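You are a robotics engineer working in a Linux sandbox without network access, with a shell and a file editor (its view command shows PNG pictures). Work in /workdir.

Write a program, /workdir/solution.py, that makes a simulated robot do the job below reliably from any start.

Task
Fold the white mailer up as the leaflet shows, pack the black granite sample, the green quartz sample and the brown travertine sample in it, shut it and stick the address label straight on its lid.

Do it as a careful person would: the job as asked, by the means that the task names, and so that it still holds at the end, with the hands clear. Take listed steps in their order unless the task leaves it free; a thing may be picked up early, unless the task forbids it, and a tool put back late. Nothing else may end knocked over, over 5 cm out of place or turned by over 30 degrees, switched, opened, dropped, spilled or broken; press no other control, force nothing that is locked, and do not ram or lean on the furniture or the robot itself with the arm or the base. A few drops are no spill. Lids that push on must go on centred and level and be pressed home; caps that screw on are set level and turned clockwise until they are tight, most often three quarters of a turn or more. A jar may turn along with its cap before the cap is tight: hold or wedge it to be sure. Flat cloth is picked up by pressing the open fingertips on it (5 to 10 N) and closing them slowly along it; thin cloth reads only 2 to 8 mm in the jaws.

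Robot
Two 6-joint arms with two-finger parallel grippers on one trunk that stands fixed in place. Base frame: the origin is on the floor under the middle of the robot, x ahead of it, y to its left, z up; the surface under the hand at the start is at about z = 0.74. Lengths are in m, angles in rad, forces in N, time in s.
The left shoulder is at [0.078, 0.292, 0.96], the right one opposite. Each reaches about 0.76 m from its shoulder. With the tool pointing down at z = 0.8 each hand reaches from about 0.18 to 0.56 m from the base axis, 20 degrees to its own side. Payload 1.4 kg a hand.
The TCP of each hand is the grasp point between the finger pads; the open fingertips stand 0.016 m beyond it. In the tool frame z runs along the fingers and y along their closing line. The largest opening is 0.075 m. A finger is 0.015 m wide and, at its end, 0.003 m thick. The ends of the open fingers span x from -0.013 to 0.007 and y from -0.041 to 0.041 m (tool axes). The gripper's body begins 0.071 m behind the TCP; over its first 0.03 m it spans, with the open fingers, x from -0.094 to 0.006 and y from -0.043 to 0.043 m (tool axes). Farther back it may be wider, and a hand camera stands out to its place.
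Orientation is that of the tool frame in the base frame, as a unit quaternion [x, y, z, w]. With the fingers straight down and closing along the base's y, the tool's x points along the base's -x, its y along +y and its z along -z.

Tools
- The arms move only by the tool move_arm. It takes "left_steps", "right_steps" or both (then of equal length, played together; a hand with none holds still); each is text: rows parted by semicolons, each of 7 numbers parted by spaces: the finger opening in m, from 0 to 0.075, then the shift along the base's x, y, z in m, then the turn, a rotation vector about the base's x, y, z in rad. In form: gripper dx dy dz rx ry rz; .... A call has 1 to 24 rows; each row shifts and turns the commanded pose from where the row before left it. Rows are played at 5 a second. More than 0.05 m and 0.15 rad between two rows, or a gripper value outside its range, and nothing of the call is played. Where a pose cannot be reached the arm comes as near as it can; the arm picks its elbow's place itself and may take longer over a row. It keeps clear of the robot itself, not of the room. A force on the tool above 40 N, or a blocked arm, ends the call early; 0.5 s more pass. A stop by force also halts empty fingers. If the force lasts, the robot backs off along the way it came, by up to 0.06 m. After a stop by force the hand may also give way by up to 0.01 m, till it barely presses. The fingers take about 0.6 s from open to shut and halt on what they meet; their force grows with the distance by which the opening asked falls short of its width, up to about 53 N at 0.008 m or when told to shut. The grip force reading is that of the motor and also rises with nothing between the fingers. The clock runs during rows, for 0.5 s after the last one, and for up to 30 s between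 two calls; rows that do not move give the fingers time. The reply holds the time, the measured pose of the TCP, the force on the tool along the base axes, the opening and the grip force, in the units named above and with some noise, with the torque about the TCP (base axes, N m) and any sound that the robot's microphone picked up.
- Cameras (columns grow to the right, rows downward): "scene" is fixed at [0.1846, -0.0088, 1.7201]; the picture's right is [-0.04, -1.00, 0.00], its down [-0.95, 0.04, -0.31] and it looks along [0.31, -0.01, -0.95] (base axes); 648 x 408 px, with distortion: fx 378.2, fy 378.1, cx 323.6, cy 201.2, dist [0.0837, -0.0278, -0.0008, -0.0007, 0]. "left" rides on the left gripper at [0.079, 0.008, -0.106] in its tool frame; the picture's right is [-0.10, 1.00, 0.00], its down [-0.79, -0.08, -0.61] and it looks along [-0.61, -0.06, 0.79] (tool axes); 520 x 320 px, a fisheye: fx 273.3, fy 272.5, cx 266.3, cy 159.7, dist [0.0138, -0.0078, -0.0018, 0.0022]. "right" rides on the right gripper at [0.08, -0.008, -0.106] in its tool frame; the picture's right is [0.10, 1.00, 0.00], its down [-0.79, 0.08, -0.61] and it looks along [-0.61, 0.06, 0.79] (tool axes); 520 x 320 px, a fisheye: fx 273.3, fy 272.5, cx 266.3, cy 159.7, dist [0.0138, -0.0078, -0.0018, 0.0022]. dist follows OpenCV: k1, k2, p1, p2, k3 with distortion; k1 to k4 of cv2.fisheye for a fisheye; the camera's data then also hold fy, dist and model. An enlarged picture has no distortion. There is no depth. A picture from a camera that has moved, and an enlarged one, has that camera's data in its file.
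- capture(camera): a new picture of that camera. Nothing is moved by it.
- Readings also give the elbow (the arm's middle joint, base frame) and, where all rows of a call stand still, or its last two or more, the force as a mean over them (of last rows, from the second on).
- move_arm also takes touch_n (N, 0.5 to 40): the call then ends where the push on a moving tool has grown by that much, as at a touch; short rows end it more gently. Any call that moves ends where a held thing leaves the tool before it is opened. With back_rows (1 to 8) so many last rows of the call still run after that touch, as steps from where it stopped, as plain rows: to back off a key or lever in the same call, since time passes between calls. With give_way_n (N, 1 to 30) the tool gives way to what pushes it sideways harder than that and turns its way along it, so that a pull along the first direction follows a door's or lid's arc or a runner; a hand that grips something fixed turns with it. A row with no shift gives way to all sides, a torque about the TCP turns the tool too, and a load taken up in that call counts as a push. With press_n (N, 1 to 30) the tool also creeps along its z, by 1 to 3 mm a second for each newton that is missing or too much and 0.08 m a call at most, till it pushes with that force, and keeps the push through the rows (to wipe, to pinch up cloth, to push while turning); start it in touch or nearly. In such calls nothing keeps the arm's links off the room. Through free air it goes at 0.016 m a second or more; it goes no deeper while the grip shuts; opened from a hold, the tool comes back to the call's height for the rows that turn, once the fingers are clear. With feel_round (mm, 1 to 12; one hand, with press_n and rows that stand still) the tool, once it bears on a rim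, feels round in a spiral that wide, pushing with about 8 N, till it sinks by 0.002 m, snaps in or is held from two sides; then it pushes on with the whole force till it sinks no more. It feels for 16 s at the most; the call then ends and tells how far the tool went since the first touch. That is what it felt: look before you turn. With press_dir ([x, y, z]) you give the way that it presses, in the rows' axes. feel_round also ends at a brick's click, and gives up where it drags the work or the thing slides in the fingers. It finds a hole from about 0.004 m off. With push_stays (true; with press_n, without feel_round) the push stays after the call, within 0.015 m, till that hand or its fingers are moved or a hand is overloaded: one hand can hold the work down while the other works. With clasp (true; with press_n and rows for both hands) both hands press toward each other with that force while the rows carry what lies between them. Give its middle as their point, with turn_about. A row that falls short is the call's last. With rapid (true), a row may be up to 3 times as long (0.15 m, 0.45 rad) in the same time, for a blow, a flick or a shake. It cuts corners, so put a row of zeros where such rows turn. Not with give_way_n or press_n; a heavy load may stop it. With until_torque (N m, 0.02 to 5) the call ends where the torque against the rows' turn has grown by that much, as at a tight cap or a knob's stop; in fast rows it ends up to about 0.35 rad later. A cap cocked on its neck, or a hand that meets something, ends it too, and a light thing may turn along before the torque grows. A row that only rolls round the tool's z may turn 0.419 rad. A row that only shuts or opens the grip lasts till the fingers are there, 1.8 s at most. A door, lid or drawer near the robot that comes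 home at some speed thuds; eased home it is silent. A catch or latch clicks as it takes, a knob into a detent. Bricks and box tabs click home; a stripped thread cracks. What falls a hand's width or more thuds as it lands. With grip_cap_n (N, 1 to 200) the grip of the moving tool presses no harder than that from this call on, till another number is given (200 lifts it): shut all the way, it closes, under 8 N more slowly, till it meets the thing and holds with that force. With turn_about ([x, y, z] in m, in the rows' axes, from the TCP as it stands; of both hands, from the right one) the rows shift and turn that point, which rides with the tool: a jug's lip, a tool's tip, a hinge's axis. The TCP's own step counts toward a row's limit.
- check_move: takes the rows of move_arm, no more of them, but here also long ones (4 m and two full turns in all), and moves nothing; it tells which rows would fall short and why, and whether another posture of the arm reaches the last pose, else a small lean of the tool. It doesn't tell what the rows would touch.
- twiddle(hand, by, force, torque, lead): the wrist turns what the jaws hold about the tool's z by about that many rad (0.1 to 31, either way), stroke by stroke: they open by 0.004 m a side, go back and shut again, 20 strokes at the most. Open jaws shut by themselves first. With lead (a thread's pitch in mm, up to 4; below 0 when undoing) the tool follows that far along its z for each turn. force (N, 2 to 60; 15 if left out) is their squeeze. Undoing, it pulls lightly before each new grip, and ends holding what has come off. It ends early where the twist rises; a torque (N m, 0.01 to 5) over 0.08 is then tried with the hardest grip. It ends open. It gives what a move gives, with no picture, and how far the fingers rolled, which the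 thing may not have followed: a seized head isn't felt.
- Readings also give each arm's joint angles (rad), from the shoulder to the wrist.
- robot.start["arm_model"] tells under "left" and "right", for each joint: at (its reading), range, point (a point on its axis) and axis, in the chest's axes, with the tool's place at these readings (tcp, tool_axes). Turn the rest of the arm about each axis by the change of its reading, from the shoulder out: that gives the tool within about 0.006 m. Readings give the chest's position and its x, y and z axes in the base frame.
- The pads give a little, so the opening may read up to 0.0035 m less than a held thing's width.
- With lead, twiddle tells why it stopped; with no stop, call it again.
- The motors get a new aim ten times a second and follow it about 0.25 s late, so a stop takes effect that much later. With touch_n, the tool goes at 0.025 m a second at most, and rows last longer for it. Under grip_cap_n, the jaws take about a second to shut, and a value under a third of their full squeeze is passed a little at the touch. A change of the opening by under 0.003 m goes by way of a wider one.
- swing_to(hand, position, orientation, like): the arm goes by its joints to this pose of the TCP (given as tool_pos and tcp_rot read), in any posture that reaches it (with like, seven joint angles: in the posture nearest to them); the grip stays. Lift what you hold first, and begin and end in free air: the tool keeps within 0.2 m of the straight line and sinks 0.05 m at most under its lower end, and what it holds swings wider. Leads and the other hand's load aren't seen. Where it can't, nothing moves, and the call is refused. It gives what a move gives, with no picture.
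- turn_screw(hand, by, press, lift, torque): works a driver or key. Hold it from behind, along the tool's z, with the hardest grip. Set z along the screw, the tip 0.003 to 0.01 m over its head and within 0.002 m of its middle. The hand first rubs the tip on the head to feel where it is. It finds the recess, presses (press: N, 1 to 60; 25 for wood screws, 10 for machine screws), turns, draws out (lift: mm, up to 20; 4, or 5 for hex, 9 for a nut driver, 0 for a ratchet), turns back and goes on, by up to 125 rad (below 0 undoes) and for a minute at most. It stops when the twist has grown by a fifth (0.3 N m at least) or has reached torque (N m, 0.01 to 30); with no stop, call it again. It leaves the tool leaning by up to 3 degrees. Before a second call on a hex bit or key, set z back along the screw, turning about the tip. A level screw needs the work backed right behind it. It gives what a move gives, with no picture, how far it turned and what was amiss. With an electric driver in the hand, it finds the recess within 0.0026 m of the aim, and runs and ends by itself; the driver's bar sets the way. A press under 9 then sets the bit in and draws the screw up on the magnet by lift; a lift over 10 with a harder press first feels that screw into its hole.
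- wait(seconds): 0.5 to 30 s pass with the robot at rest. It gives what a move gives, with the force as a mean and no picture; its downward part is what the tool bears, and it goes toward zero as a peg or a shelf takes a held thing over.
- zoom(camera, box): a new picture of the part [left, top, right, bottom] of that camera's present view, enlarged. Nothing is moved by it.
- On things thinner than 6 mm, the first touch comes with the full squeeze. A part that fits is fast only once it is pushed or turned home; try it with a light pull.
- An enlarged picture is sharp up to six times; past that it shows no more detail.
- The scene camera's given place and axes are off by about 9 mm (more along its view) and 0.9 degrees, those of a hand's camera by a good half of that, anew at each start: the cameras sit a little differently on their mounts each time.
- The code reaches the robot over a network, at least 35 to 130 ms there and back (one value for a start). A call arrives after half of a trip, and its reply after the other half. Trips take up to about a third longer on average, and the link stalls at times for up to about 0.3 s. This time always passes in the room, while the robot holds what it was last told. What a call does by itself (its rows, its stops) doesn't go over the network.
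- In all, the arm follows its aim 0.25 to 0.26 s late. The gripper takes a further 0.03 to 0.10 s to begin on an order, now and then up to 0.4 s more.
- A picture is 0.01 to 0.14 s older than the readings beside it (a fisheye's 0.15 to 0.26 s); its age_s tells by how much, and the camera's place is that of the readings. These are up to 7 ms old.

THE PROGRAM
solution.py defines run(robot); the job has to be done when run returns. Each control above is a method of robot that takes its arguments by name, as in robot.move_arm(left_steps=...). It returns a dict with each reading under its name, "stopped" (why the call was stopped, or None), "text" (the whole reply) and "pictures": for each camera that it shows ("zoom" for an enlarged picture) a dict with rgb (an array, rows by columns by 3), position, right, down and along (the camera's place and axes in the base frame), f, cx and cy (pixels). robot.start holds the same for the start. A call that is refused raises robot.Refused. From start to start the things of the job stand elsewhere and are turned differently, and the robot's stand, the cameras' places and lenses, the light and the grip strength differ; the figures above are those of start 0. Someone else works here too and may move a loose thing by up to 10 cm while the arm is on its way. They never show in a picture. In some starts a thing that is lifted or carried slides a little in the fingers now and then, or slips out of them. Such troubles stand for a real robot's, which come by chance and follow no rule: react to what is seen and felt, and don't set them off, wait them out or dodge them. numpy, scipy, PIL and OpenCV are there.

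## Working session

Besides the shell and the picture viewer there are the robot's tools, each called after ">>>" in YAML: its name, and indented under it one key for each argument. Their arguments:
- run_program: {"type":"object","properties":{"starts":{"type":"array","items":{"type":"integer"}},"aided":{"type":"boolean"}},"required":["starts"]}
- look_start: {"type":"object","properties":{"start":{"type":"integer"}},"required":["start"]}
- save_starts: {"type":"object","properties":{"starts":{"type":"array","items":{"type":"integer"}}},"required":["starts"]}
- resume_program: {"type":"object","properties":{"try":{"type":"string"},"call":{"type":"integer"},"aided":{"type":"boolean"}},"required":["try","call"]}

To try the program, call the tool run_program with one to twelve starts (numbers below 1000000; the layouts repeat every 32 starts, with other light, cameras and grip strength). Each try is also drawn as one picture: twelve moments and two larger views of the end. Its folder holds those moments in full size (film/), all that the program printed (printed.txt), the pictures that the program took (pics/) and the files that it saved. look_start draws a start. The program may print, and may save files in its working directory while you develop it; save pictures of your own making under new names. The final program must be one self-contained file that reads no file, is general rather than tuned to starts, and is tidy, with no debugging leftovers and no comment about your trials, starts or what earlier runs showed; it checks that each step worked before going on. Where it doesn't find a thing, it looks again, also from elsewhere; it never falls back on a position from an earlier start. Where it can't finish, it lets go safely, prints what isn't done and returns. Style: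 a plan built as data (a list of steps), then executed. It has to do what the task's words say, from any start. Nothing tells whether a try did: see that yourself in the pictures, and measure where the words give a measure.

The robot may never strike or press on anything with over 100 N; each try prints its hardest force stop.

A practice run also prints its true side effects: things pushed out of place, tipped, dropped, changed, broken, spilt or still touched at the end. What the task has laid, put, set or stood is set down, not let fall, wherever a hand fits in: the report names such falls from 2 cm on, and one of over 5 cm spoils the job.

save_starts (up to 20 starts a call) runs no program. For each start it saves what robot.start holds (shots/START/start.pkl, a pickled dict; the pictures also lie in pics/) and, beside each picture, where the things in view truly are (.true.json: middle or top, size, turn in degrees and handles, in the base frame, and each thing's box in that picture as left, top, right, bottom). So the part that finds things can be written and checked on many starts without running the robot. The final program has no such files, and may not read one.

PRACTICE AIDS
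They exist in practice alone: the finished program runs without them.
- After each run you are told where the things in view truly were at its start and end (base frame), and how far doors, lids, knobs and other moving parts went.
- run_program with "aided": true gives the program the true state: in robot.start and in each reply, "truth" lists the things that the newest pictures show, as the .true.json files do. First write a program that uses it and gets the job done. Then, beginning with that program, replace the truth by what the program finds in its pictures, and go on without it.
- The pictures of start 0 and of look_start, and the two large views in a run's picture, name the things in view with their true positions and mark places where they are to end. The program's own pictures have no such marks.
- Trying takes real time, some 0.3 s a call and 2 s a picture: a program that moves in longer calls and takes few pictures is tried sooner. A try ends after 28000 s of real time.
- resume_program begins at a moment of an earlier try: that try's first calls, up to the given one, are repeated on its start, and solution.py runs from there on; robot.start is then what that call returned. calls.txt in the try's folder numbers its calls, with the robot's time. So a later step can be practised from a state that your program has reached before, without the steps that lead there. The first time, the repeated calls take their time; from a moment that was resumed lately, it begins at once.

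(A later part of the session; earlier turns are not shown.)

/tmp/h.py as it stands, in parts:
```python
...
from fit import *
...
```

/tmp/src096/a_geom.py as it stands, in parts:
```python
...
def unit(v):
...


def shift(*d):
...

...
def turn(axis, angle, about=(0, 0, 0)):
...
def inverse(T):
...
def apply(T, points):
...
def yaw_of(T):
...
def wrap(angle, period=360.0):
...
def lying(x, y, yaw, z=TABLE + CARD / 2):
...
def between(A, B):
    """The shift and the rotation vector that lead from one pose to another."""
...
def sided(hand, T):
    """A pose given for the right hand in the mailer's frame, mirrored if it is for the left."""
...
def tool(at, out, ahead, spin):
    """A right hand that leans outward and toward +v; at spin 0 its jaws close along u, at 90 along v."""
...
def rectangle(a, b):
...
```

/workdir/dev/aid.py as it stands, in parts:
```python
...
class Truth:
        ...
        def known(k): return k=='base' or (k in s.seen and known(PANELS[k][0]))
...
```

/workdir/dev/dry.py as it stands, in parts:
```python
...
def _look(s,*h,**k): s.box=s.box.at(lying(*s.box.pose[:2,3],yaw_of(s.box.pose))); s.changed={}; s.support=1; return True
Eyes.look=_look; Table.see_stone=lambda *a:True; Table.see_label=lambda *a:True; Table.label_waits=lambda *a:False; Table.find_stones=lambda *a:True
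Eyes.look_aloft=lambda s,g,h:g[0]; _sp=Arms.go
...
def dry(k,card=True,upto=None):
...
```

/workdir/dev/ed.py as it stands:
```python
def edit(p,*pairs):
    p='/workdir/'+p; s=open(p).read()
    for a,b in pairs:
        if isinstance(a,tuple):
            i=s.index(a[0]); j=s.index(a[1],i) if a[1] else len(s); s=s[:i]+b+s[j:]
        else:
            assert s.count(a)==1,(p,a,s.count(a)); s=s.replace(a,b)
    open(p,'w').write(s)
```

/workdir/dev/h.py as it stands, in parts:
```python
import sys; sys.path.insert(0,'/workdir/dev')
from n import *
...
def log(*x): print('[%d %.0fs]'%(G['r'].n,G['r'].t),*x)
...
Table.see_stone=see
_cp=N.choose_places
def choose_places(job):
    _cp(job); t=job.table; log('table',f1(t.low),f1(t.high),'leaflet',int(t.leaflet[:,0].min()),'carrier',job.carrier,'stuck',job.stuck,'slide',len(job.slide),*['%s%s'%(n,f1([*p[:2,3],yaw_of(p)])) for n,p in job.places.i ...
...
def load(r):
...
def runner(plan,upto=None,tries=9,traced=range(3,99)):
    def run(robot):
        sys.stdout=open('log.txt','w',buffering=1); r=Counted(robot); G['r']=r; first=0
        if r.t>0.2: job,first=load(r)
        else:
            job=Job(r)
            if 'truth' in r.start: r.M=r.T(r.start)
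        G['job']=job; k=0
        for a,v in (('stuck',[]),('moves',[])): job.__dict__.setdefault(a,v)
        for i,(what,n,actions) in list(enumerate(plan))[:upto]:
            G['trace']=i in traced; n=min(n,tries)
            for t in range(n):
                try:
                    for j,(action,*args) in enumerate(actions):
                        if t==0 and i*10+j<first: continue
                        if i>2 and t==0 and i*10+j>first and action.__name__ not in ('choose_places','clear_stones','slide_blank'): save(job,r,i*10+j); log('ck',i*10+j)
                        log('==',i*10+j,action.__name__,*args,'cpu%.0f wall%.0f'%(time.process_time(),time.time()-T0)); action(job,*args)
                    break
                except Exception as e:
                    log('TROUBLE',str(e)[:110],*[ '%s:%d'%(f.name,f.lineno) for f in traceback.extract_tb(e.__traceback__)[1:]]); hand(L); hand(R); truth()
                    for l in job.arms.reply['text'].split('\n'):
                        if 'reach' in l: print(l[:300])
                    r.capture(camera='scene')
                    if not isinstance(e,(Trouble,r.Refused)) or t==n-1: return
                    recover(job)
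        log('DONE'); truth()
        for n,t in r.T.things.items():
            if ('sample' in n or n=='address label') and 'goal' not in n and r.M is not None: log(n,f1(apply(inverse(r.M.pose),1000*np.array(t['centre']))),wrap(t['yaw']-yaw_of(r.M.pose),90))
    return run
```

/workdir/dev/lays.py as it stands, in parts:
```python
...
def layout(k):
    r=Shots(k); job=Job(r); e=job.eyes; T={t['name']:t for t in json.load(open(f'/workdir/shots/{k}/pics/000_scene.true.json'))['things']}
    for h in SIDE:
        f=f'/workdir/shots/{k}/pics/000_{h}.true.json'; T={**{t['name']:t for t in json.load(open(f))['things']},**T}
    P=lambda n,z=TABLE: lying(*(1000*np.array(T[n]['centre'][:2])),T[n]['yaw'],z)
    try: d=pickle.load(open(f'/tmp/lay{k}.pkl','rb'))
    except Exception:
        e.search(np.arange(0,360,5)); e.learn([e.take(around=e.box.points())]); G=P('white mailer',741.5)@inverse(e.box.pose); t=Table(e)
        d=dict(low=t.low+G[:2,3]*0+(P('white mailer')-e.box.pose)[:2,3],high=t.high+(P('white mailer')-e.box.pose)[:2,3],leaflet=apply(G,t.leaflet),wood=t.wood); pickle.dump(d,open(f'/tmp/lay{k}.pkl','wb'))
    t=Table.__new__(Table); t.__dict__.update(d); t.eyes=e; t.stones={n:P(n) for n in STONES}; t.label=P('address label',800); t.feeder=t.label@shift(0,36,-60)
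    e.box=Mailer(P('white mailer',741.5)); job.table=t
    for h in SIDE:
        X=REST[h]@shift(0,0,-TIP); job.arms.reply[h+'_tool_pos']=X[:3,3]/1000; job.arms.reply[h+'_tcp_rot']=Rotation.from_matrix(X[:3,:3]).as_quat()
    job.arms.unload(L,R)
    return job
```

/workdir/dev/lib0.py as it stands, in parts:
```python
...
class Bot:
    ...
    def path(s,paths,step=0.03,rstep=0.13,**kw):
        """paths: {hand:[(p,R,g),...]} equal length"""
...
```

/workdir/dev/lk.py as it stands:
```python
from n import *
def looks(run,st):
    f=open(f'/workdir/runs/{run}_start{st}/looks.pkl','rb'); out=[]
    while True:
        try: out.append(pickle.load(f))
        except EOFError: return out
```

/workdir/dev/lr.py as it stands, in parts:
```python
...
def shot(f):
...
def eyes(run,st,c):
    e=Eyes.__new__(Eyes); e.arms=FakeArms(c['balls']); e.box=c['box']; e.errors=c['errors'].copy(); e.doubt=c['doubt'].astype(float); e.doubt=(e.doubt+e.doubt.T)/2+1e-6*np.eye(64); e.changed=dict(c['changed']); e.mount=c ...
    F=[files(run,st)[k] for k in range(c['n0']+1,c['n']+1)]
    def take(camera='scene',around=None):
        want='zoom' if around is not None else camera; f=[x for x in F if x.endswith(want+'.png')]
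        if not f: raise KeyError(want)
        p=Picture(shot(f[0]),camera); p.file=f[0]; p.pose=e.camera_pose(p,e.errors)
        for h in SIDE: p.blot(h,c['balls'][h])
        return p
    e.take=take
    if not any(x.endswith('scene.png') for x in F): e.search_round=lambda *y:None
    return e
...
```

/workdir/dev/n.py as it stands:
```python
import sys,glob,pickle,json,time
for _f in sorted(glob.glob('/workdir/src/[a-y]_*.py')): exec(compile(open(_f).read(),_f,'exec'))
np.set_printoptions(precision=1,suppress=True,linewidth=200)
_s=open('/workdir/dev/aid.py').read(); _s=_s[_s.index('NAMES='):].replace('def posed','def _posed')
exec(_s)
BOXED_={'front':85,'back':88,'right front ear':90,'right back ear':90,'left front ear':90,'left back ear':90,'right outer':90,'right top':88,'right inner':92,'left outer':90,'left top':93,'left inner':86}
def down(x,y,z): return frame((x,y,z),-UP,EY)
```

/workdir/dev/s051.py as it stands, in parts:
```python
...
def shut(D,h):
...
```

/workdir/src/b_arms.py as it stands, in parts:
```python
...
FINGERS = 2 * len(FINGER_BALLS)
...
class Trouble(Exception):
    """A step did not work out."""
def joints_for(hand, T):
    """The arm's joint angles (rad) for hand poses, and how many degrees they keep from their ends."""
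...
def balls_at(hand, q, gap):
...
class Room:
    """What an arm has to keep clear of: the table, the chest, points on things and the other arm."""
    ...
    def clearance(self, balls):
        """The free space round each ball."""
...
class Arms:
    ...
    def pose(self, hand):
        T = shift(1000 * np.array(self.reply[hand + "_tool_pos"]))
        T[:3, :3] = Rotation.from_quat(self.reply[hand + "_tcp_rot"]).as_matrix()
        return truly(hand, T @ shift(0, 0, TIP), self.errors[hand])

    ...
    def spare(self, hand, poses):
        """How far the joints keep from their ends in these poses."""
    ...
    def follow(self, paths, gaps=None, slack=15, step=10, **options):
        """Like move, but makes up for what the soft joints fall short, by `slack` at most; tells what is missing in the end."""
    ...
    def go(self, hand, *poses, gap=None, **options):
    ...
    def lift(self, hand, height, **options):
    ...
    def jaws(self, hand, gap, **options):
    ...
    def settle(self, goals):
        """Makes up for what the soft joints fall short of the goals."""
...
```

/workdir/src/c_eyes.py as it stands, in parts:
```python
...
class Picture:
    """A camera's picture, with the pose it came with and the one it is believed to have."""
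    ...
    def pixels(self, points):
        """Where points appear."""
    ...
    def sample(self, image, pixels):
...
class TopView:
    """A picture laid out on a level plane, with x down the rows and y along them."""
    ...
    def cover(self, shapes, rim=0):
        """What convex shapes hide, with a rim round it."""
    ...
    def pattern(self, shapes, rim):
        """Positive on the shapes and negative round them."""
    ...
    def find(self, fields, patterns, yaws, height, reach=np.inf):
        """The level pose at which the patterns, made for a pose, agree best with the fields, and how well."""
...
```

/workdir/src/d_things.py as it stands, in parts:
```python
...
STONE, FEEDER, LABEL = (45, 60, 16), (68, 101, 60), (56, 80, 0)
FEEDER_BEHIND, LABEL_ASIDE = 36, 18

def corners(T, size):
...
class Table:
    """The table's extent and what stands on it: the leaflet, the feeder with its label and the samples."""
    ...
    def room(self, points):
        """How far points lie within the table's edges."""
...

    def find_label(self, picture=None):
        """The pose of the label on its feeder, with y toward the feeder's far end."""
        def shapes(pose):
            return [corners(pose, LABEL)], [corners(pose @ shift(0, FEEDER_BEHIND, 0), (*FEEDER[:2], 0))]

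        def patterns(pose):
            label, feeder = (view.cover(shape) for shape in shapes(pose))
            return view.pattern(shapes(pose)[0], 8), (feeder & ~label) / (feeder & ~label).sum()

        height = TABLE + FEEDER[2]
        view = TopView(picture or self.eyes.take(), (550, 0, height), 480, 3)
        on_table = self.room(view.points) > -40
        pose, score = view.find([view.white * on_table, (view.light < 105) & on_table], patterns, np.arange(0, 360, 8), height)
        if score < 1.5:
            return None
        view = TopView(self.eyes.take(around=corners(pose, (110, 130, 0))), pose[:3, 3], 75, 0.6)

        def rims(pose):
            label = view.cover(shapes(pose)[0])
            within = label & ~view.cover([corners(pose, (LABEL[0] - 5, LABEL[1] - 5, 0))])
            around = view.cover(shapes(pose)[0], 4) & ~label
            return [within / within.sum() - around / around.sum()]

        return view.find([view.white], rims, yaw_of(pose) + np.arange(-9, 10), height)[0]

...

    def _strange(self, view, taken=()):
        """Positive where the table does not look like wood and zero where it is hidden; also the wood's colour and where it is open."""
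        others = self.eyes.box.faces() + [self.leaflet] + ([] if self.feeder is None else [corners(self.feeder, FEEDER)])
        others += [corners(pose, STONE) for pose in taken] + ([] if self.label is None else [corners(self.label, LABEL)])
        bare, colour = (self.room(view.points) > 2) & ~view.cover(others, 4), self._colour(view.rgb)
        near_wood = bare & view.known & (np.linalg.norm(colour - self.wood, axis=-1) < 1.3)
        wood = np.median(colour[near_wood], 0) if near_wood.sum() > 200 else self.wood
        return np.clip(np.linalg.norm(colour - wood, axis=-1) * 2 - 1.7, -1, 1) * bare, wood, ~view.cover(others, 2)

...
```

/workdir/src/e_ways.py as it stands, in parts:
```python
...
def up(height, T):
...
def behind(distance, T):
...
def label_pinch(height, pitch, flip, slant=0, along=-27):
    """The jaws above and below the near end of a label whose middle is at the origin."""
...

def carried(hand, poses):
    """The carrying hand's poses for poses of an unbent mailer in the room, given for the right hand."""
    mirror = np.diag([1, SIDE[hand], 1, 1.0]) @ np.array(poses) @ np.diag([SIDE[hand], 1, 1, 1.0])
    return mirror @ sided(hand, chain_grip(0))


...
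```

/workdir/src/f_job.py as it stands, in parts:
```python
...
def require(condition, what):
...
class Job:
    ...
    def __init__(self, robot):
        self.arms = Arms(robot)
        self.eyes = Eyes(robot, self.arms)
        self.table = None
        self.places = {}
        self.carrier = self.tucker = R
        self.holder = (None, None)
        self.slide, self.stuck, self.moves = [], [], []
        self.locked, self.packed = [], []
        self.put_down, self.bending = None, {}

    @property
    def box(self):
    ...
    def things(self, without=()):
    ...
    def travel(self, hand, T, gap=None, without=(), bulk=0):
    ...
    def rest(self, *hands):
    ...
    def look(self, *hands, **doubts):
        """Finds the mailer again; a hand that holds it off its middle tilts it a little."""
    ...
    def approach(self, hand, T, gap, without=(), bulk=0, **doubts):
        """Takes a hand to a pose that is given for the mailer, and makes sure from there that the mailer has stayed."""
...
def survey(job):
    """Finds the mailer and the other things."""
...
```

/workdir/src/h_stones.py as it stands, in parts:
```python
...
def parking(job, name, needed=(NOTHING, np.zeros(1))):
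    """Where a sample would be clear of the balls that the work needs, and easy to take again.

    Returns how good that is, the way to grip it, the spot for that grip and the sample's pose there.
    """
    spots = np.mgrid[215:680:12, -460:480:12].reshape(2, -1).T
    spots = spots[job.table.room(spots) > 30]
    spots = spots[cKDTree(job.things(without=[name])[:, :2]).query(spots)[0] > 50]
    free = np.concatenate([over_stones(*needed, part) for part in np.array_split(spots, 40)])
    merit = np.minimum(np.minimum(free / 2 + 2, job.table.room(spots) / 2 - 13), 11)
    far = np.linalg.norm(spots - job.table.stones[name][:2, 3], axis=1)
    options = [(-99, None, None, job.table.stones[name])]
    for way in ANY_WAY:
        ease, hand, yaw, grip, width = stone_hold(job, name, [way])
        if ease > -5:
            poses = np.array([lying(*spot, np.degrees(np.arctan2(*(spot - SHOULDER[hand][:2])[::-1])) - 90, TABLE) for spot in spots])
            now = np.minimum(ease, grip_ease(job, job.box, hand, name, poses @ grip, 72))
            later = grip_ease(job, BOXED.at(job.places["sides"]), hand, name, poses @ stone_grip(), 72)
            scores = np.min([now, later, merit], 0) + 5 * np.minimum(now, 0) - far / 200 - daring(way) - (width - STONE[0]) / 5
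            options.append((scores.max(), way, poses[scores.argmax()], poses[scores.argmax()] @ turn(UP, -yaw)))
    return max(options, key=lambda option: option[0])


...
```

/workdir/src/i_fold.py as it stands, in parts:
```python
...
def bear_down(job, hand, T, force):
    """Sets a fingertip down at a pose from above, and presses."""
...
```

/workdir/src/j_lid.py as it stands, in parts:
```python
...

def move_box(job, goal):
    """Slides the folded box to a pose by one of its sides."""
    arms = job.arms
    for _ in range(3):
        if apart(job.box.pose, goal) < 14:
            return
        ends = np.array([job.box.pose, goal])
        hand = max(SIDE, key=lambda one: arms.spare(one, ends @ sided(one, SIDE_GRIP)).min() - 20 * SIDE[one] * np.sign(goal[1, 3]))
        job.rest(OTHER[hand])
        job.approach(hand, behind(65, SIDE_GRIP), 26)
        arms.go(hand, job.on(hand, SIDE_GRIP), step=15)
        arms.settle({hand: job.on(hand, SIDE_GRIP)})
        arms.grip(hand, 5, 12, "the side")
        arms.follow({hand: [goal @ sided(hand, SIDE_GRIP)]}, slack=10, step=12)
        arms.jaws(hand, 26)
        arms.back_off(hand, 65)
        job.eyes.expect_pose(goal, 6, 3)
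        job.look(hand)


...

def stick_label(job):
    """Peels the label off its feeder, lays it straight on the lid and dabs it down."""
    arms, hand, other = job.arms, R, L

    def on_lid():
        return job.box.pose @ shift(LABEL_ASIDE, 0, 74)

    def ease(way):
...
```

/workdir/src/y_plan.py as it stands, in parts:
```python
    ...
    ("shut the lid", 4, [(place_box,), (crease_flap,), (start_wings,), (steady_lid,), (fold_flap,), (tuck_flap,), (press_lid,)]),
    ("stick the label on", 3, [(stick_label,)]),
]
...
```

```bash
cd /workdir/dev; cat > /tmp/e4.py <<'EOF'
import sys; sys.path.insert(0,'/workdir/dev')
from ed import edit
edit('src/h_stones.py',
("""    merit = np.minimum(np.minimum(free / 2 + 2, job.table.room(spots) / 2 - 13), 11)
""","""    merit = np.minimum(np.min([free - 2, free / 2 + 2, job.table.room(spots) / 2 - 13], 0), 11)
"""))
edit('src/d_things.py',
(("    def find_label(self","    def _strange"),'''    def _label_near(self, pose):
        """The pose of the label on its feeder near a pose, how clear it is, and how much of that place is in view."""
        def rims(at):
            label = view.cover([corners(at, LABEL)])
            within = label & ~view.cover([corners(at, (LABEL[0] - 5, LABEL[1] - 5, 0))])
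            around = view.cover([corners(at, LABEL)], 4) & ~label
            return [within / within.sum() - around / around.sum()]

        view = TopView(self.eyes.take(around=corners(pose, (110, 130, 0))), pose[:3, 3], 75, 0.6)
        return *view.find([view.white], rims, yaw_of(pose) + np.arange(-9, 10), pose[2, 3]), view.known[view.cover([corners(pose, LABEL)])].mean()

    def see_label(self, picture=None):
        """Looks for the label on its feeder, with y toward the feeder's far end; True if it is there."""
        def patterns(at):
            label = [corners(at, LABEL)]
            feeder = view.cover([corners(at @ shift(0, FEEDER_BEHIND, 0), (*FEEDER[:2], 0))]) & ~view.cover(label)
            return view.pattern(label, 8), feeder / feeder.sum()

        height = TABLE + FEEDER[2]
        view = TopView(picture or self.eyes.take(), (550, 0, height), 480, 3)
        on_table = self.room(view.points) > -40
        pose, score = view.find([view.white * on_table, (view.light < 105) & on_table], patterns, np.arange(0, 360, 8), height)
        if score > 1.5:
            self.label = self._label_near(pose)[0]
            self.feeder = self.label @ shift(0, FEEDER_BEHIND, -FEEDER[2])
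        return score > 1.5

    def label_gone(self):
        """Whether the label is seen to be no longer where it was."""
        pose, score, in_view = self._label_near(self.label)
        return in_view > 0.6 and (score < 0.8 or np.abs(between(pose, self.label)).max() > 6)

    def label_turn(self, pose):
        """How far the label is turned from a pose, by its lines of print; None if no print is seen."""
        picture = self.eyes.take(around=corners(pose, (110, 130, 0)))
        spots, angles, contrasts = np.mgrid[-18:18:0.5, -10:36:0.4, :1].transpose(1, 2, 3, 0)[:, :, 0], np.arange(-30, 30, 0.5), []
        for angle in angles:
            lines = picture.sample(picture.layers[..., 1], picture.pixels(apply(pose @ turn(UP, angle, (0, -27, 0)), spots))).mean(0)
            contrasts.append(np.std(ndimage.gaussian_filter1d(lines, 1.5, order=1)))
        return angles[np.argmax(contrasts)] if max(contrasts) > max(0.015, 1.8 * np.median(contrasts)) else None

'''))
edit('src/j_lid.py',
(("def stick_label(job):",None),'''def take_label(job):
    """Peels the label off its feeder by the end that stands out."""
    arms, table = job.arms, job.table

    def ease(pinch):
        hand, *way = pinch
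        poses = [table.label @ label_pinch(height, 15, *way) for height in (0, 80)]
        poses = np.array([behind(45, poses[0])] + poses + [job.box.pose @ ON_LID @ label_pinch(height, 22, *way) for height in (55, 10)])
        free = Room(job.things(without=["label"]), floor=TABLE - 5).clearance(balls_at(hand, joints_for(hand, poses)[0], 20))
        return min(arms.spare(hand, poses).min(), free[:, FINGERS:].min(), 10) - abs(way[1]) / 10

    if job.pinch:
        return
    job.rest(L, R)
    job.look()
    require(table.see_label(), "the label is not in sight")
    hand, *way = max(((hand, flip, slant) for hand in SIDE for flip in (1, -1) for slant in range(-45, 46, 15)), key=ease)
    T = table.label @ label_pinch(0, 15, *way)
    job.travel(hand, behind(45, T), 30)
    require(not table.label_gone(), "the label has been moved")
    arms.settle({hand: behind(45, T)})
    arms.follow({hand: [T]}, slack=8)
    arms.jaws(hand, 10)
    arms.jaws(hand, 0, grip_cap_n=200)
    job.pinch = (hand, *way)
    peeling = ((-27, 7), (-26, 15), (-24, 25), (-20, 45), (-20, 80))
    arms.go(hand, *[table.label @ label_pinch(height, 15, *way, along) for along, height in peeling], step=6)


def lay_label(job):
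    """Lays the label straight on the lid, where the other hand holds it while the fingers let go."""
    arms, (hand, flip, slant), other = job.arms, job.pinch, OTHER[job.pinch[0]]
    if job.table.label is None:
        return
    job.rest(other)
    job.approach(hand, sided(hand, ON_LID @ label_pinch(55, 22, flip, slant, -31)), 0, without=["label"], bulk=25, least=0.25)
    askew = job.table.label_turn(arms.pose(hand) @ inverse(label_pinch(0, 0, flip, slant)))
    if askew is None and not job.table.label_gone():
        job.pinch = None
        raise Trouble("the label has stayed on its feeder")
    lid = job.box.pose @ ON_LID
    arms.follow({hand: [lid @ label_pinch(height, 22, flip, slant - (askew or 0), -30) for height in (55, 38, 28, 18, 9)]}, slack=6)
    job.travel(other, up(30, lid @ sided(other, dab(0, 24))), 30)
    bear_down(job, other, lid @ sided(other, dab(0, 24)), 8)
    arms.jaws(hand, 10)
    job.table.label = None
    arms.go(hand, shift(-35 * unit(arms.aim[hand][:3, 2] * (1, 1, 0))) @ arms.aim[hand], step=3)
    arms.go(hand, up(45, behind(12, arms.aim[hand])))
    arms.lift(other, 40)


def smooth_label(job):
    """Dabs the label down all over, and makes sure that it lies straight on a lid that is shut."""
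    hand = OTHER[job.pinch[0]]
    job.rest(OTHER[hand])
    job.approach(hand, up(50, sided(hand, ON_LID) @ dab(0, 8)), 30, least=0.25)
    for u, v in ((0, 8), (0, -8), (0, -22), (17, -20), (17, 20), (-17, 20), (-17, -20)):
        bear_down(job, hand, job.box.pose @ ON_LID @ sided(hand, dab(u, v)), 8)
        job.arms.lift(hand, 14)
    job.arms.lift(hand, 50)
    job.rest(L, R)
    job.look(least=0.25)
    require(job.box.angles["back"] + job.box.angles["lid"] > 174, "the lid has not stayed shut")
    askew = job.table.label_turn(job.box.pose @ ON_LID)
    require(askew is not None and abs(askew) < 6, "the label does not lie straight on the lid")
'''),
("""    job.approach(hand, up(50, sided(hand, ON_LID) @ dab(0, 8)), 30, least=0.25)
""","""    job.approach(hand, up(50, dab(SIDE[hand] * LABEL_ASIDE, 8, 74)), 30, least=0.25)
""") if 0 else ("def move_box(job, goal):","def move_box(job, goal):"))
edit('src/j_lid.py',("up(50, sided(hand, ON_LID) @ dab(0, 8))","shift(SIDE[hand] * ON_LID[0, 3], 0, 124) @ dab(0, 8)"))
edit('src/e_ways.py',
("""def carried(hand""","""ON_LID = shift(18, 0, 74)


def dab(u, v):
    return tool((u, v, 0), 25, 0, 90)


def carried(hand"""))
edit('src/d_things.py',("FEEDER_BEHIND, LABEL_ASIDE = 36, 18","FEEDER_BEHIND = 36"))
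edit('src/f_job.py',("        self.put_down, self.bending = None, {}\n","        self.put_down, self.bending, self.pinch = None, {}, None\n"))
edit('src/y_plan.py',("3, [(stick_label,)]","4, [(take_label,), (lay_label,), (smooth_label,)]"))
edit('dev/dry.py',("Table.label_waits=lambda *a:False","Table.label_gone=lambda *a:False; Table.label_turn=lambda *a:0"))
EOF
python3 /tmp/e4.py; cat > /tmp/lt.py <<'EOF'
import sys; sys.path.insert(0,'/workdir/dev')
from lr import *
class E:
    def __init__(s,f): s.f=f
    def take(s,*a,**k): return Picture(shot(s.f))
import inspect
src=inspect.getsource(Table.label_turn).replace("        return angles","        print('  max %.3f med %.3f at'%(max(contrasts),np.median(contrasts)),angles[np.argmax(contrasts)]); return angles")
import textwrap; exec(textwrap.dedent(src))
t=Table.__new__(Table)
for f in ('484_zoom','485_zoom'):
  t.eyes=E('/workdir/runs/083_start12/pics/%s.png'%f)
  for d in ((0,0,0),(0,0,8),(0,0,-15),(5,-8,0),(-8,8,3),(0,65,0),(0,200,0)):
    print(f,d,label_turn(t,lying(425+d[0],-79+d[1],-104+d[2],816)))
EOF
python3 /tmp/lt.py
```

```text
  max 0.020 med 0.010 at -4.0
484_zoom (0, 0, 0) -4.0
  max 0.023 med 0.010 at -10.5
484_zoom (0, 0, 8) -10.5
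  max 0.015 med 0.009 at 6.0
484_zoom (0, 0, -15) None
  max 0.028 med 0.010 at -2.0
484_zoom (5, -8, 0) -2.0
  max 0.016 med 0.009 at -8.5
484_zoom (-8, 8, 3) -8.5
  max 0.008 med 0.003 at 29.5
484_zoom (0, 65, 0) None
  max 0.009 med 0.005 at 24.0
484_zoom (0, 200, 0) None
  max 0.000 med 0.000 at -30.0
485_zoom (0, 0, 0) None
  max 0.000 med 0.000 at -30.0
485_zoom (0, 0, 8) None
  max 0.000 med 0.000 at -30.0
485_zoom (0, 0, -15) None
  max 0.000 med 0.000 at -30.0
485_zoom (5, -8, 0) None
  max 0.000 med 0.000 at -30.0
485_zoom (-8, 8, 3) None
  max 0.000 med 0.000 at -30.0
485_zoom (0, 65, 0) None
  max 0.000 med 0.000 at -30.0
485_zoom (0, 200, 0) None
```

```bash
cd /workdir/dev; cat >> /tmp/lt.py <<'EOF'
p=Picture(shot('/workdir/runs/083_start12/pics/484_zoom.png')); print(p.shot['f'])
g=np.mgrid[-60:60:.25,-60:60:.25,:1].transpose(2,1,3,0)[::-1,:,0]
im=p.sample(p.rgb,p.pixels(apply(lying(425,-79,-104,816),g))).astype(np.uint8)[...,::-1].copy()
cv2.rectangle(im,(240-72,240-144),(240+72,240+40),(0,0,255),1); cv2.imwrite('/tmp/v.png',im)
EOF
python3 /tmp/lt.py | tail -1
```

```text
2030.0
```

View /tmp/v.png

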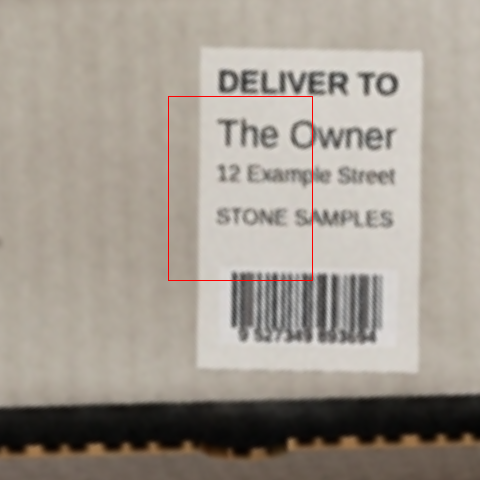

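```bash
cd /workdir/dev; sed -i 's/np.mgrid\[-18:18:0.5, -10:36:0.4, :1\]/np.mgrid[-24:24:0.5, -10:38:0.4, :1]/; s/max(0.015, 1.8 \* np.median(contrasts))/max(0.012, 1.7 * np.median(contrasts))/' ../src/d_things.py
python3 - <<'EOF'
s=open('/tmp/lt.py').read().replace("lying(425+d[0],-79+d[1],-104+d[2],816)","lying(425,-79,-104,816)@shift(17+d[0],8+d[1],0)@turn(UP,d[2],(0,-27,0))").replace("('484_zoom','485_zoom')","('484_zoom','449_scene')").replace("(0,65,0),(0,200,0)","(0,0,25),(-60,0,0),(0,200,0)")
open('/tmp/lt.py','w').write(s)
EOF
python3 /tmp/lt.py | head -16; (python3 dry.py c 0 1 6 > /tmp/da.txt &  python3 dry.py c 2 4 13 > /tmp/db.txt; wait; cat /tmp/da.txt /tmp/db.txt | grep "==\|  1[01][0-9] " | cut -c1-330)
```

```text
  max 0.031 med 0.008 at -1.0
484_zoom (0, 0, 0) -1.0
  max 0.031 med 0.008 at -9.0
484_zoom (0, 0, 8) -9.0
  max 0.031 med 0.008 at 14.0
484_zoom (0, 0, -15) 14.0
  max 0.028 med 0.009 at -0.5
484_zoom (5, -8, 0) -0.5
  max 0.027 med 0.008 at -4.5
484_zoom (-8, 8, 3) -4.5
  max 0.031 med 0.006 at -26.0
484_zoom (0, 0, 25) -26.0
  max 0.004 med 0.002 at -28.0
484_zoom (-60, 0, 0) None
  max 0.002 med 0.001 at -27.5
484_zoom (0, 200, 0) None
== 0 r l calls 372 t 743 cpu 29 
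   100 movebox:17L=LO0 movebox:18L=LO0 movebox:19L=LT0 movebox:20L=LT0
   101 creaseflap:44L=flap0 creaseflap:46L=flap0 creaseflap:49L=flap1
   102 startwings:70L=LW0 startwings:70R=RW0 startwings:74L=flap0 startwings:74R=flap0 startwings:76L=flap0 startwings:76R=flap4
   103 steadylid:89R=flap2 steadylid:93R=lid0 steadylid:94L=flap0 steadylid:95L=flap2
   104 foldflap:107L=arm10,flap0 foldflap:107R=arm10,lid0 foldflap:110L=flap0
   105 through:123L=flap0 through:123R=lid0 tuckflap:133L=flap0
   106 presslid:141R=lid0 presslid:142R=lid0 presslid:143R=lid0 presslid:145R=lid0
   111 laylabel:194R=lid2 beardown:14L=lid0 beardown:15L=lid0 laylabel:197R=lid0 laylabel:199R=flap0
   112 beardown:14L=lid0 beardown:15L=lid0
== 1 l r calls 369 t 738 cpu 32 
   100 movebox:17R=RO0 movebox:18R=RO0 movebox:19R=RO0 movebox:20R=RO3
   101 creaseflap:44R=flap0 creaseflap:46R=flap0 creaseflap:49R=flap1
   102 startwings:70L=LW0 startwings:70R=RW0 startwings:74L=flap0 startwings:74R=flap0 startwings:76L=flap4 startwings:76R=flap0
   103 steadylid:89L=flap2 steadylid:93L=lid0 steadylid:94R=flap0 steadylid:95R=flap2
   104 foldflap:107L=arm10,lid0 foldflap:107R=arm10,flap0 foldflap:110R=flap0
   105 through:123L=lid0 through:123R=flap0 tuckflap:133R=flap0
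   106 presslid:141L=lid0 presslid:142L=lid0 presslid:143L=lid0 presslid:145L=lid0
   111 laylabel:194R=lid2 laylabel:195tL=spare3 beardown:14L=lid0 beardown:15L=lid0 laylabel:197R=lid0 laylabel:199R=lid0 laylabel:201L=spare1
   112 beardown:14L=lid0 beardown:15L=lid0 beardown:12L=spare1 beardown:13L=spare1 smoothlabel:211L=spare1
== 6 l l calls 399 t 791 cpu 36 
   100 movebox:17L=LO0 movebox:18L=LO0 movebox:19L=lid0 movebox:20L=lid0
   101 creaseflap:44L=flap0 creaseflap:46L=flap0 creaseflap:49L=flap1
   102 startwings:70L=LW0 startwings:70R=RW0 startwings:74L=flap0 startwings:74R=flap0 startwings:76L=flap0 startwings:76R=flap4
   103 steadylid:89R=flap2 steadylid:93R=lid0 steadylid:94L=flap0 steadylid:95L=flap2
   104 foldflap:107L=arm10,flap0 foldflap:107R=arm10,lid0 foldflap:110L=flap0
   105 through:123L=flap0 through:123R=lid0 tuckflap:133L=flap0
   106 presslid:141R=lid0 presslid:142R=lid0 presslid:143R=lid0 presslid:145R=lid0
   111 laylabel:194R=lid2 beardown:14L=lid0 beardown:15L=lid0 laylabel:197R=lid0 laylabel:199R=flap0
   112 beardown:14L=lid0 beardown:15L=lid0
== 2 r l calls 398 t 778 cpu 43 
   100 movebox:17L=LO0 movebox:18L=LO0 movebox:19L=lid0 movebox:20L=lid0
   101 creaseflap:44L=flap0 creaseflap:46L=flap0 creaseflap:49L=flap1
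   102 startwings:70L=LW0 startwings:70R=RW0 startwings:74L=flap0 startwings:74R=flap0 startwings:76L=flap0 startwings:76R=flap4
   103 steadylid:89R=flap2 steadylid:93R=lid0 steadylid:94L=flap0 steadylid:95L=flap2
   104 foldflap:107L=arm10,flap0 foldflap:107R=arm10,lid0 foldflap:110L=flap0
   105 through:123L=flap0 through:123R=lid0 tuckflap:133L=flap0
   106 presslid:141R=lid0 presslid:142R=lid0 presslid:143R=lid0 presslid:145R=lid0
   111 laylabel:194L=lid2 beardown:14R=lid0 beardown:15R=lid0 laylabel:197L=lid0 laylabel:199L=flap0
   112 beardown:14R=lid0 beardown:15R=lid0
== 4 l l calls 398 t 784 cpu 43 
   100 movebox:17L=LO0 movebox:18L=LO0 movebox:19L=lid0 movebox:20L=lid0
   101 creaseflap:44L=flap0 creaseflap:46L=flap0 creaseflap:49L=flap1
   102 startwings:70L=LW0 startwings:70R=RW0 startwings:74L=flap0 startwings:74R=flap0 startwings:76L=flap0 startwings:76R=flap4
   103 steadylid:89R=flap2 steadylid:93R=lid0 steadylid:94L=flap0 steadylid:95L=flap2
   104 foldflap:107L=arm10,flap0 foldflap:107R=arm10,lid0 foldflap:110L=flap0
   105 through:123L=flap0 through:123R=lid0 tuckflap:133L=flap0
   106 presslid:141R=lid0 presslid:142R=lid0 presslid:143R=lid0 presslid:145R=lid0
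   111 laylabel:194R=lid2 beardown:14L=lid0 beardown:15L=lid0 laylabel:197R=lid0 laylabel:199R=lid0
   112 beardown:14L=lid0 beardown:15L=lid0
== 13 r l calls 399 t 780 cpu 36 
   100 movebox:17L=LO0 movebox:18L=LO0 movebox:19L=lid0 movebox:20L=lid0
   101 creaseflap:44L=flap0 creaseflap:46L=flap0 creaseflap:49L=flap1
   102 startwings:70L=LW0 startwings:70R=RW0 startwings:74L=flap0 startwings:74R=flap0 startwings:76L=flap0 startwings:76R=flap4
   103 steadylid:89R=flap2 steadylid:93R=lid0 steadylid:94L=flap0 steadylid:95L=flap2
   104 foldflap:107L=arm10,flap0 foldflap:107R=arm10,lid0 foldflap:110L=flap0
   105 through:123L=flap0 through:123R=lid0 tuckflap:133L=flap0
   106 presslid:141R=lid0 presslid:142R=lid0 presslid:143R=lid0 presslid:145R=lid0
   111 laylabel:194L=lid2 beardown:14R=lid0 beardown:15R=lid0 laylabel:197L=lid0 laylabel:199L=flap0
   112 beardown:14R=lid0 beardown:15R=lid0
```

```bash
cd /workdir/dev; cat > fs.py <<'EOF'
"""offline survey on the first scene picture of recorded runs: fs.py run start..."""
from lr import *
class Rec:
    def __init__(s,run,st):
        d=f'/workdir/runs/{run}_start{st}/pics/'; s.start=pickle.load(open(f'/workdir/shots/{st%32 if st%32<16 else 0}/start.pkl','rb'))
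        s.p=shot(sorted((f for f in glob.glob(d+'*scene.png') if not f.endswith('000_scene.png')),key=lambda f:int(os.path.basename(f).split('_')[0]))[0]); s.start['pictures']['scene']=s.p
        for h in SIDE:
            X=REST[h]@shift(0,0,-TIP); s.start[h+'_tool_pos']=X[:3,3]/1000; s.start[h+'_tcp_rot']=Rotation.from_matrix(X[:3,:3]).as_quat()
    def capture(s,camera): return {'pictures':{'scene':s.p}}
    def zoom(s,camera,box): return {'pictures':{'zoom':s.p}}
for st in map(int,sys.argv[2:]):
    job=Job(Rec(sys.argv[1],st)); t0=time.time()
    try: survey(job); ok=''
    except Exception as e: ok=repr(e)
    T={t['name']:t for h in ('left','right','scene') for t in json.load(open(f'/workdir/shots/{st%32}/pics/000_{h}.true.json'))['things']}
    G=lying(*(1000*np.array(T['white mailer']['centre'][:2])),T['white mailer']['yaw'],741.5)@inverse(job.box.pose)
    err=lambda n,P:f1([*((G@P)[:2,3]-1000*np.array(T[n]['centre'][:2])),wrap(yaw_of(G@P)-T[n]['yaw'],180)]) if n in T else '?'
    print(st,ok,'%.2f'%job.eyes.support,*[n[:2]+err(n,P) for n,P in job.table.stones.items()],'label',err('address label',job.table.label),'%.2f'%job.table._label_near(job.table.label)[1],job.table.label_gone(),'%.0fs'%(time.time()-t0))
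EOF
ls ../runs | grep 096 | tr '\n' ' '; python3 fs.py 096 $(ls ../runs | grep 096 | cut -c10-)
```

```text
096_start64 096_start65 096_start66 096_start68 096_start69 096_start70 096_start71 096_start72 096_start74 096_start75 096_start77 096_start79 64  0.96 gr(3 -3 -1) br(-0 -3 1) bl(3 -2 -1) label (-0 1 3) 0.90 False 3s
65  0.96 gr(-1 -1 -0) br(-2 -2 1) bl(0 -3 -0) label (0 2 -1) 1.32 False 3s
66  0.95 gr(-2 -2 0) br(-2 -2 1) bl(-1 -3 -1) label (3 2 2) 0.99 False 3s
68  0.98 gr(2 -2 -2) br(1 -2 1) bl(3 -1 2) label (0 4 -0) 1.02 False 3s
69  0.96 gr(1 -1 3) br(-2 -1 0) bl(0 -2 1) label (0 1 -1) 1.34 False 3s
70  0.96 gr(0 -1 -2) br(-1 -2 -1) bl(-0 -1 -2) label (0 3 1) 1.06 False 3s
71  0.97 gr(-2 -2 -0) br(-3 -1 1) bl(-3 -3 -0) label (2 2 -1) 1.33 False 3s
72  0.95 gr(-4 -1 3) br(-4 -1 2) bl(-1 -2 -1) label (0 5 2) 0.91 False 4s
74  0.95 gr(0 -2 1) br(-1 -2 2) bl(-1 -2 -2) label (3 3 2) 0.98 False 3s
75  0.96 gr(1 -2 1) br(-3 -3 1) bl(-1 -3 -1) label (1 2 -1) 1.26 False 3s
77  0.95 gr(-1 1 2) br(-2 1 2) bl(0 -0 -1) label (3 3 2) 1.12 False 5s
79  0.83 gr(1 -1 -1) br(-2 -2 -0) bl(1 -4 1) label (-1 2 4) 1.28 False 5s
```

```bash
cd /workdir; sed -i 's/(score < 0.8 or np.abs/(score < 0.6 or np.abs/' src/d_things.py
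python3 - <<'EOF'
import sys; sys.path.insert(0,'/workdir/dev')
from ed import edit
edit('dev/h.py',("_cp=N.choose_places\n","""_lt=Table.label_turn
def lt(s,P):
    a=_lt(s,P); t=G['r'].T.things.get('address label')
    log('label turn',a,'' if t is None else 'true %.1f tilt %s at %s'%(wrap(t['yaw']-yaw_of(P),180),t.get('tilt'),f1(apply(inverse(P),1000*np.array(t['centre']))))); return a
Table.label_turn=lt
_ln=Table._label_near
def ln(s,P):
    o=_ln(s,P); t=G['r'].T.things.get('address label')
    log('label %.2f %.2f'%o[1:],f1([*o[0][:2,3],yaw_of(o[0])]),'' if t is None else 'err'+f1([*(o[0][:2,3]-1000*np.array(t['centre'][:2])),wrap(yaw_of(o[0])-t['yaw'],180)])); return o
Table._label_near=ln
_cp=N.choose_places
"""))
EOF
cat solution.py
cp -r src /tmp/src097
```

```text
import sys; sys.path.insert(0,'/workdir/dev')
from h import *
run=runner(PLAN,tries=3)
```

>>> run_program:
  starts: [96,97,99,100,102,103,104,105,107,108,109,110]
  aided: true

```text
start 96: the program ran to its end; ended at 754 s after 447 calls; force stops 0; side effects: none; picture: runs/097_start96/film.png
truly, at the start (base frame, m): white mailer middle [0.411, -0.019, 0.741], turned -103.0 degrees; black granite sample middle [0.384, 0.251, 0.748], turned 6.0 degrees; white mailer inside top [0.415, -0.02, 0.743], turned -103.0 degrees; green quartz sample middle [0.552, 0.275, 0.748], turned 57.0 degrees; brown travertine sample middle [0.618, 0.158, 0.748], turned -125.0 degrees; address label middle [0.633, -0.259, 0.8], turned -121.0 degrees; white mailer right front ear middle [0.301, -0.101, 0.741], turned to -0.0 degrees (shut 90.0, open 0.0); white mailer right outer wall middle [0.385, -0.137, 0.741], turned to -0.0 degrees (shut 90.0, open 0.0); white mailer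 front wall middle [0.322, 0.001, 0.741], turned to -0.0 degrees (shut 90.0, open 0.0); white mailer right wall top middle [0.376, -0.177, 0.741], turned to 0.0 degrees (shut 90.0, open 0.0); white mailer right inner wall middle [0.368, -0.216, 0.741], turned to 0.0 degrees (shut 90.0, open 0.0); white mailer right back ear middle [0.477, -0.14, 0.741], turned to 0.0 degrees (shut 90.0, open 0.0); white mailer left front ear middle [0.346, 0.102, 0.741], turned to -0.0 degrees (shut 90.0, open 0.0); white mailer back wall middle [0.501, -0.039, 0.741], turned to -0.0 degrees (shut 90.0, open 0.0); white mailer left outer wall middle [0.438, 0.099, 0.741], turned to -0.0 degrees (shut 90.0, open 0.0); white mailer left wall top middle [0.447, 0.139, 0.741], turned to 0.0 degrees (shut 90.0, open 0.0)
truly, at the end (base frame, m): white mailer middle [0.421, -0.057, 0.741], turned -94.0 degrees; black granite sample middle [0.422, -0.056, 0.751], turned 87.0 degrees; green quartz sample middle [0.422, -0.057, 0.767], turned 86.0 degrees; brown travertine sample middle [0.423, -0.057, 0.783], turned -93.0 degrees; address label middle [0.633, -0.259, 0.8], turned -121.0 degrees; white mailer right lid wing middle [0.435, -0.134, 0.858], turned to 80.5 degrees (shut 90.0, open 0.0); white mailer left lid wing middle [0.445, 0.018, 0.858], turned to 81.1 degrees (shut 90.0, open 0.0); white mailer tuck flap middle [0.427, -0.057, 0.94], turned to 28.6 degrees (shut 90.0, open 0.0); white mailer left wall top middle [0.426, 0.023, 0.817], turned to 79.6 degrees (shut 90.0, open 0.0); white mailer right wall top middle [0.416, -0.137, 0.817], turned to 89.7 degrees (shut 90.0, open 0.0); white mailer left front ear middle [0.392, 0.025, 0.78], turned to 89.4 degrees (shut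 90.0, open 0.0); white mailer left inner wall middle [0.426, 0.02, 0.781], turned to 99.7 degrees (shut 90.0, open 0.0); white mailer right front ear middle [0.382, -0.135, 0.78], turned to 89.4 degrees (shut 90.0, open 0.0); white mailer left outer wall middle [0.426, 0.027, 0.779], turned to 89.6 degrees (shut 90.0, open 0.0); white mailer lid middle [0.466, -0.059, 0.867], turned to 21.2 degrees (shut 90.0, open 0.0); white mailer front wall middle [0.363, -0.053, 0.778], turned to 84.1 degrees (shut 90.0, open 0.0)
truly, parts that move: white mailer right front ear turns from 90 (shut) to 0 (open) degrees: -0 at the start, -0.1 to 142.2 on the way, 89.4 at the end; white mailer right outer wall turns from 90 (shut) to 0 (open) degrees: -0 at the start, -6.7 to 92.6 on the way, 89.6 at the end; white mailer front wall turns from 90 (shut) to 0 (open) degrees: -0 at the start, -0.2 to 132.3 on the way, 84.1 at the end; white mailer right wall top turns from 90 (shut) to 0 (open) degrees: 0 at the start, -11.3 to 96.8 on the way, 89.7 at the end; white mailer right inner wall turns from 90 (shut) to 0 (open) degrees: 0 at the start, -12 to 110.6 on the way, 89.8 at the end; white mailer right back ear turns from 90 (shut) to 0 (open) degrees: 0 at the start, -2.1 to 139.9 on the way, 89.4 at the end; white mailer left front ear turns from 90 (shut) to 0 (open) degrees: -0 at the start, -0 to 156.6 on the way, 89.4 at the end; white mailer back wall turns from 90 (shut) to 0 (open) degrees: -0 at the start, -0.8 to 126.3 on the way, 85.5 at the end

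start 97: the program ran to its end; ended at 693 s after 407 calls; force stops 0; side effects: none; picture: runs/097_start97/film.png
truly, at the start (base frame, m): white mailer middle [0.44, -0.08, 0.741], turned -91.0 degrees; black granite sample middle [0.38, 0.201, 0.748], turned -114.0 degrees; white mailer inside top [0.444, -0.08, 0.743], turned -91.0 degrees; green quartz sample middle [0.598, 0.092, 0.748], turned 153.0 degrees; brown travertine sample middle [0.731, 0.086, 0.748], turned -79.0 degrees; address label middle [0.581, -0.359, 0.8], turned -109.0 degrees; white mailer right front ear middle [0.348, -0.182, 0.741], turned to -0.0 degrees (shut 90.0, open 0.0); white mailer front wall middle [0.349, -0.078, 0.741], turned to -0.0 degrees (shut 90.0, open 0.0); white mailer right outer wall middle [0.438, -0.201, 0.741], turned to -0.0 degrees (shut 90.0, open 0.0); white mailer right wall top middle [0.437, -0.242, 0.741], turned to 0.0 degrees (shut 90.0, open 0.0); white mailer left front ear middle [0.352, 0.026, 0.741], turned to -0.0 degrees (shut 90.0, open 0.0); white mailer right inner wall middle [0.436, -0.282, 0.741], turned to 0.0 degrees (shut 90.0, open 0.0); white mailer right back ear middle [0.528, -0.186, 0.741], turned to 0.0 degrees (shut 90.0, open 0.0); white mailer left outer wall middle [0.442, 0.041, 0.741], turned to -0.0 degrees (shut 90.0, open 0.0); white mailer back wall middle [0.532, -0.082, 0.741], turned to -0.0 degrees (shut 90.0, open 0.0); white mailer left wall top middle [0.443, 0.082, 0.741], turned to 0.0 degrees (shut 90.0, open 0.0)
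truly, at the end (base frame, m): white mailer middle [0.426, -0.04, 0.741], turned -84.0 degrees; black granite sample middle [0.427, -0.039, 0.751], turned -85.0 degrees; white mailer inside top [0.43, -0.04, 0.743], turned -84.0 degrees; green quartz sample middle [0.431, -0.041, 0.767], turned -86.0 degrees; brown travertine sample middle [0.774, 0.043, 0.748], turned -110.0 degrees; address label middle [0.581, -0.359, 0.8], turned -109.0 degrees; white mailer right front ear middle [0.402, -0.123, 0.779], turned to 89.4 degrees (shut 90.0, open 0.0); white mailer right wall top middle [0.434, -0.12, 0.817], turned to 86.6 degrees (shut 90.0, open 0.0); label feeder middle [0.614, -0.371, 0.77], turned -109.0 degrees; white mailer right lid wing middle [0.499, -0.133, 0.868], turned to -0.7 degrees (shut 90.0, open 0.0); white mailer right outer wall middle [0.434, -0.123, 0.779], turned to 89.6 degrees (shut 90.0, open 0.0); white mailer right inner wall middle [0.434, -0.116, 0.78], turned to 92.9 degrees (shut 90.0, open 0.0); white mailer left lid wing middle [0.479, 0.065, 0.868], turned to -0.0 degrees (shut 90.0, open 0.0); white mailer front wall middle [0.37, -0.046, 0.779], turned to 86.0 degrees (shut 90.0, open 0.0); white mailer left wall top middle [0.418, 0.04, 0.817], turned to 88.8 degrees (shut 90.0, open 0.0); white mailer left outer wall middle [0.418, 0.043, 0.779], turned to 89.6 degrees (shut 90.0, open 0.0)
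truly, parts that move: white mailer right front ear turns from 90 (shut) to 0 (open) degrees: -0 at the start, -0 to 139.8 on the way, 89.4 at the end; white mailer front wall turns from 90 (shut) to 0 (open) degrees: -0 at the start, -0 to 132.1 on the way, 86 at the end; white mailer right outer wall turns from 90 (shut) to 0 (open) degrees: -0 at the start, -0 to 91.3 on the way, 89.6 at the end; white mailer right wall top turns from 90 (shut) to 0 (open) degrees: 0 at the start, 0 to 98.6 on the way, 86.6 at the end; white mailer left front ear turns from 90 (shut) to 0 (open) degrees: -0 at the start, -0.7 to 155.7 on the way, 89.5 at the end; white mailer right inner wall turns from 90 (shut) to 0 (open) degrees: 0 at the start, 0 to 107.8 on the way, 92.9 at the end; white mailer right back ear turns from 90 (shut) to 0 (open) degrees: 0 at the start, 0 to 139.2 on the way, 89.4 at the end; white mailer left outer wall turns from 90 (shut) to 0 (open) degrees: -0 at the start, -10.7 to 90.3 on the way, 89.6 at the end

start 99: the program ran to its end; ended at 972 s after 588 calls; force stops 0; side effects: none; picture: runs/097_start99/film.png
truly, at the start (base frame, m): white mailer middle [0.435, -0.004, 0.741], turned -99.0 degrees; black granite sample middle [0.332, 0.168, 0.748], turned -64.0 degrees; white mailer inside top [0.439, -0.004, 0.743], turned -99.0 degrees; green quartz sample middle [0.453, 0.278, 0.748], turned -31.0 degrees; brown travertine sample middle [0.586, 0.218, 0.748], turned 39.0 degrees; address label middle [0.581, -0.343, 0.8], turned -77.0 degrees; white mailer left front ear middle [0.362, 0.113, 0.741], turned to -0.0 degrees (shut 90.0, open 0.0); white mailer left inner wall middle [0.467, 0.196, 0.741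], turned to 0.0 degrees (shut 90.0, open 0.0); white mailer left wall top middle [0.46, 0.156, 0.741], turned to 0.0 degrees (shut 90.0, open 0.0); white mailer left outer wall middle [0.454, 0.116, 0.741], turned to -0.0 degrees (shut 90.0, open 0.0); white mailer right front ear middle [0.33, -0.092, 0.741], turned to -0.0 degrees (shut 90.0, open 0.0); white mailer front wall middle [0.345, 0.011, 0.741], turned to -0.0 degrees (shut 90.0, open 0.0); white mailer left back ear middle [0.54, 0.085, 0.741], turned to 0.0 degrees (shut 90.0, open 0.0); white mailer right outer wall middle [0.416, -0.123, 0.741], turned to -0.0 degrees (shut 90.0, open 0.0); white mailer right wall top middle [0.409, -0.164, 0.741], turned to 0.0 degrees (shut 90.0, open 0.0); white mailer right inner wall middle [0.403, -0.203, 0.741], turned to 0.0 degrees (shut 90.0, open 0.0)
truly, at the end (base frame, m): white mailer middle [0.436, -0.058, 0.741], turned -95.0 degrees; address label middle [0.433, -0.076, 0.816], turned -94.0 degrees; white mailer right wall top middle [0.43, -0.138, 0.817], turned to 81.5 degrees (shut 90.0, open 0.0); white mailer right front ear middle [0.398, -0.136, 0.779], turned to 89.5 degrees (shut 90.0, open 0.0); white mailer right outer wall middle [0.429, -0.142, 0.779], turned to 89.6 degrees (shut 90.0, open 0.0); white mailer right inner wall middle [0.43, -0.135, 0.781], turned to 97.9 degrees (shut 90.0, open 0.0); white mailer right lid wing middle [0.441, -0.131, 0.786], turned to 89.2 degrees (shut 90.0, open 0.0); white mailer right back ear middle [0.463, -0.141, 0.78], turned to 89.5 degrees (shut 90.0, open 0.0); label feeder middle [0.615, -0.335, 0.77], turned -77.0 degrees; white mailer front wall middle [0.38, -0.054, 0.779], turned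 to 87.3 degrees (shut 90.0, open 0.0); white mailer tuck flap middle [0.389, -0.055, 0.778], turned to 81.4 degrees (shut 90.0, open 0.0); white mailer lid middle [0.444, -0.059, 0.814], turned to 97.6 degrees (shut 90.0, open 0.0)
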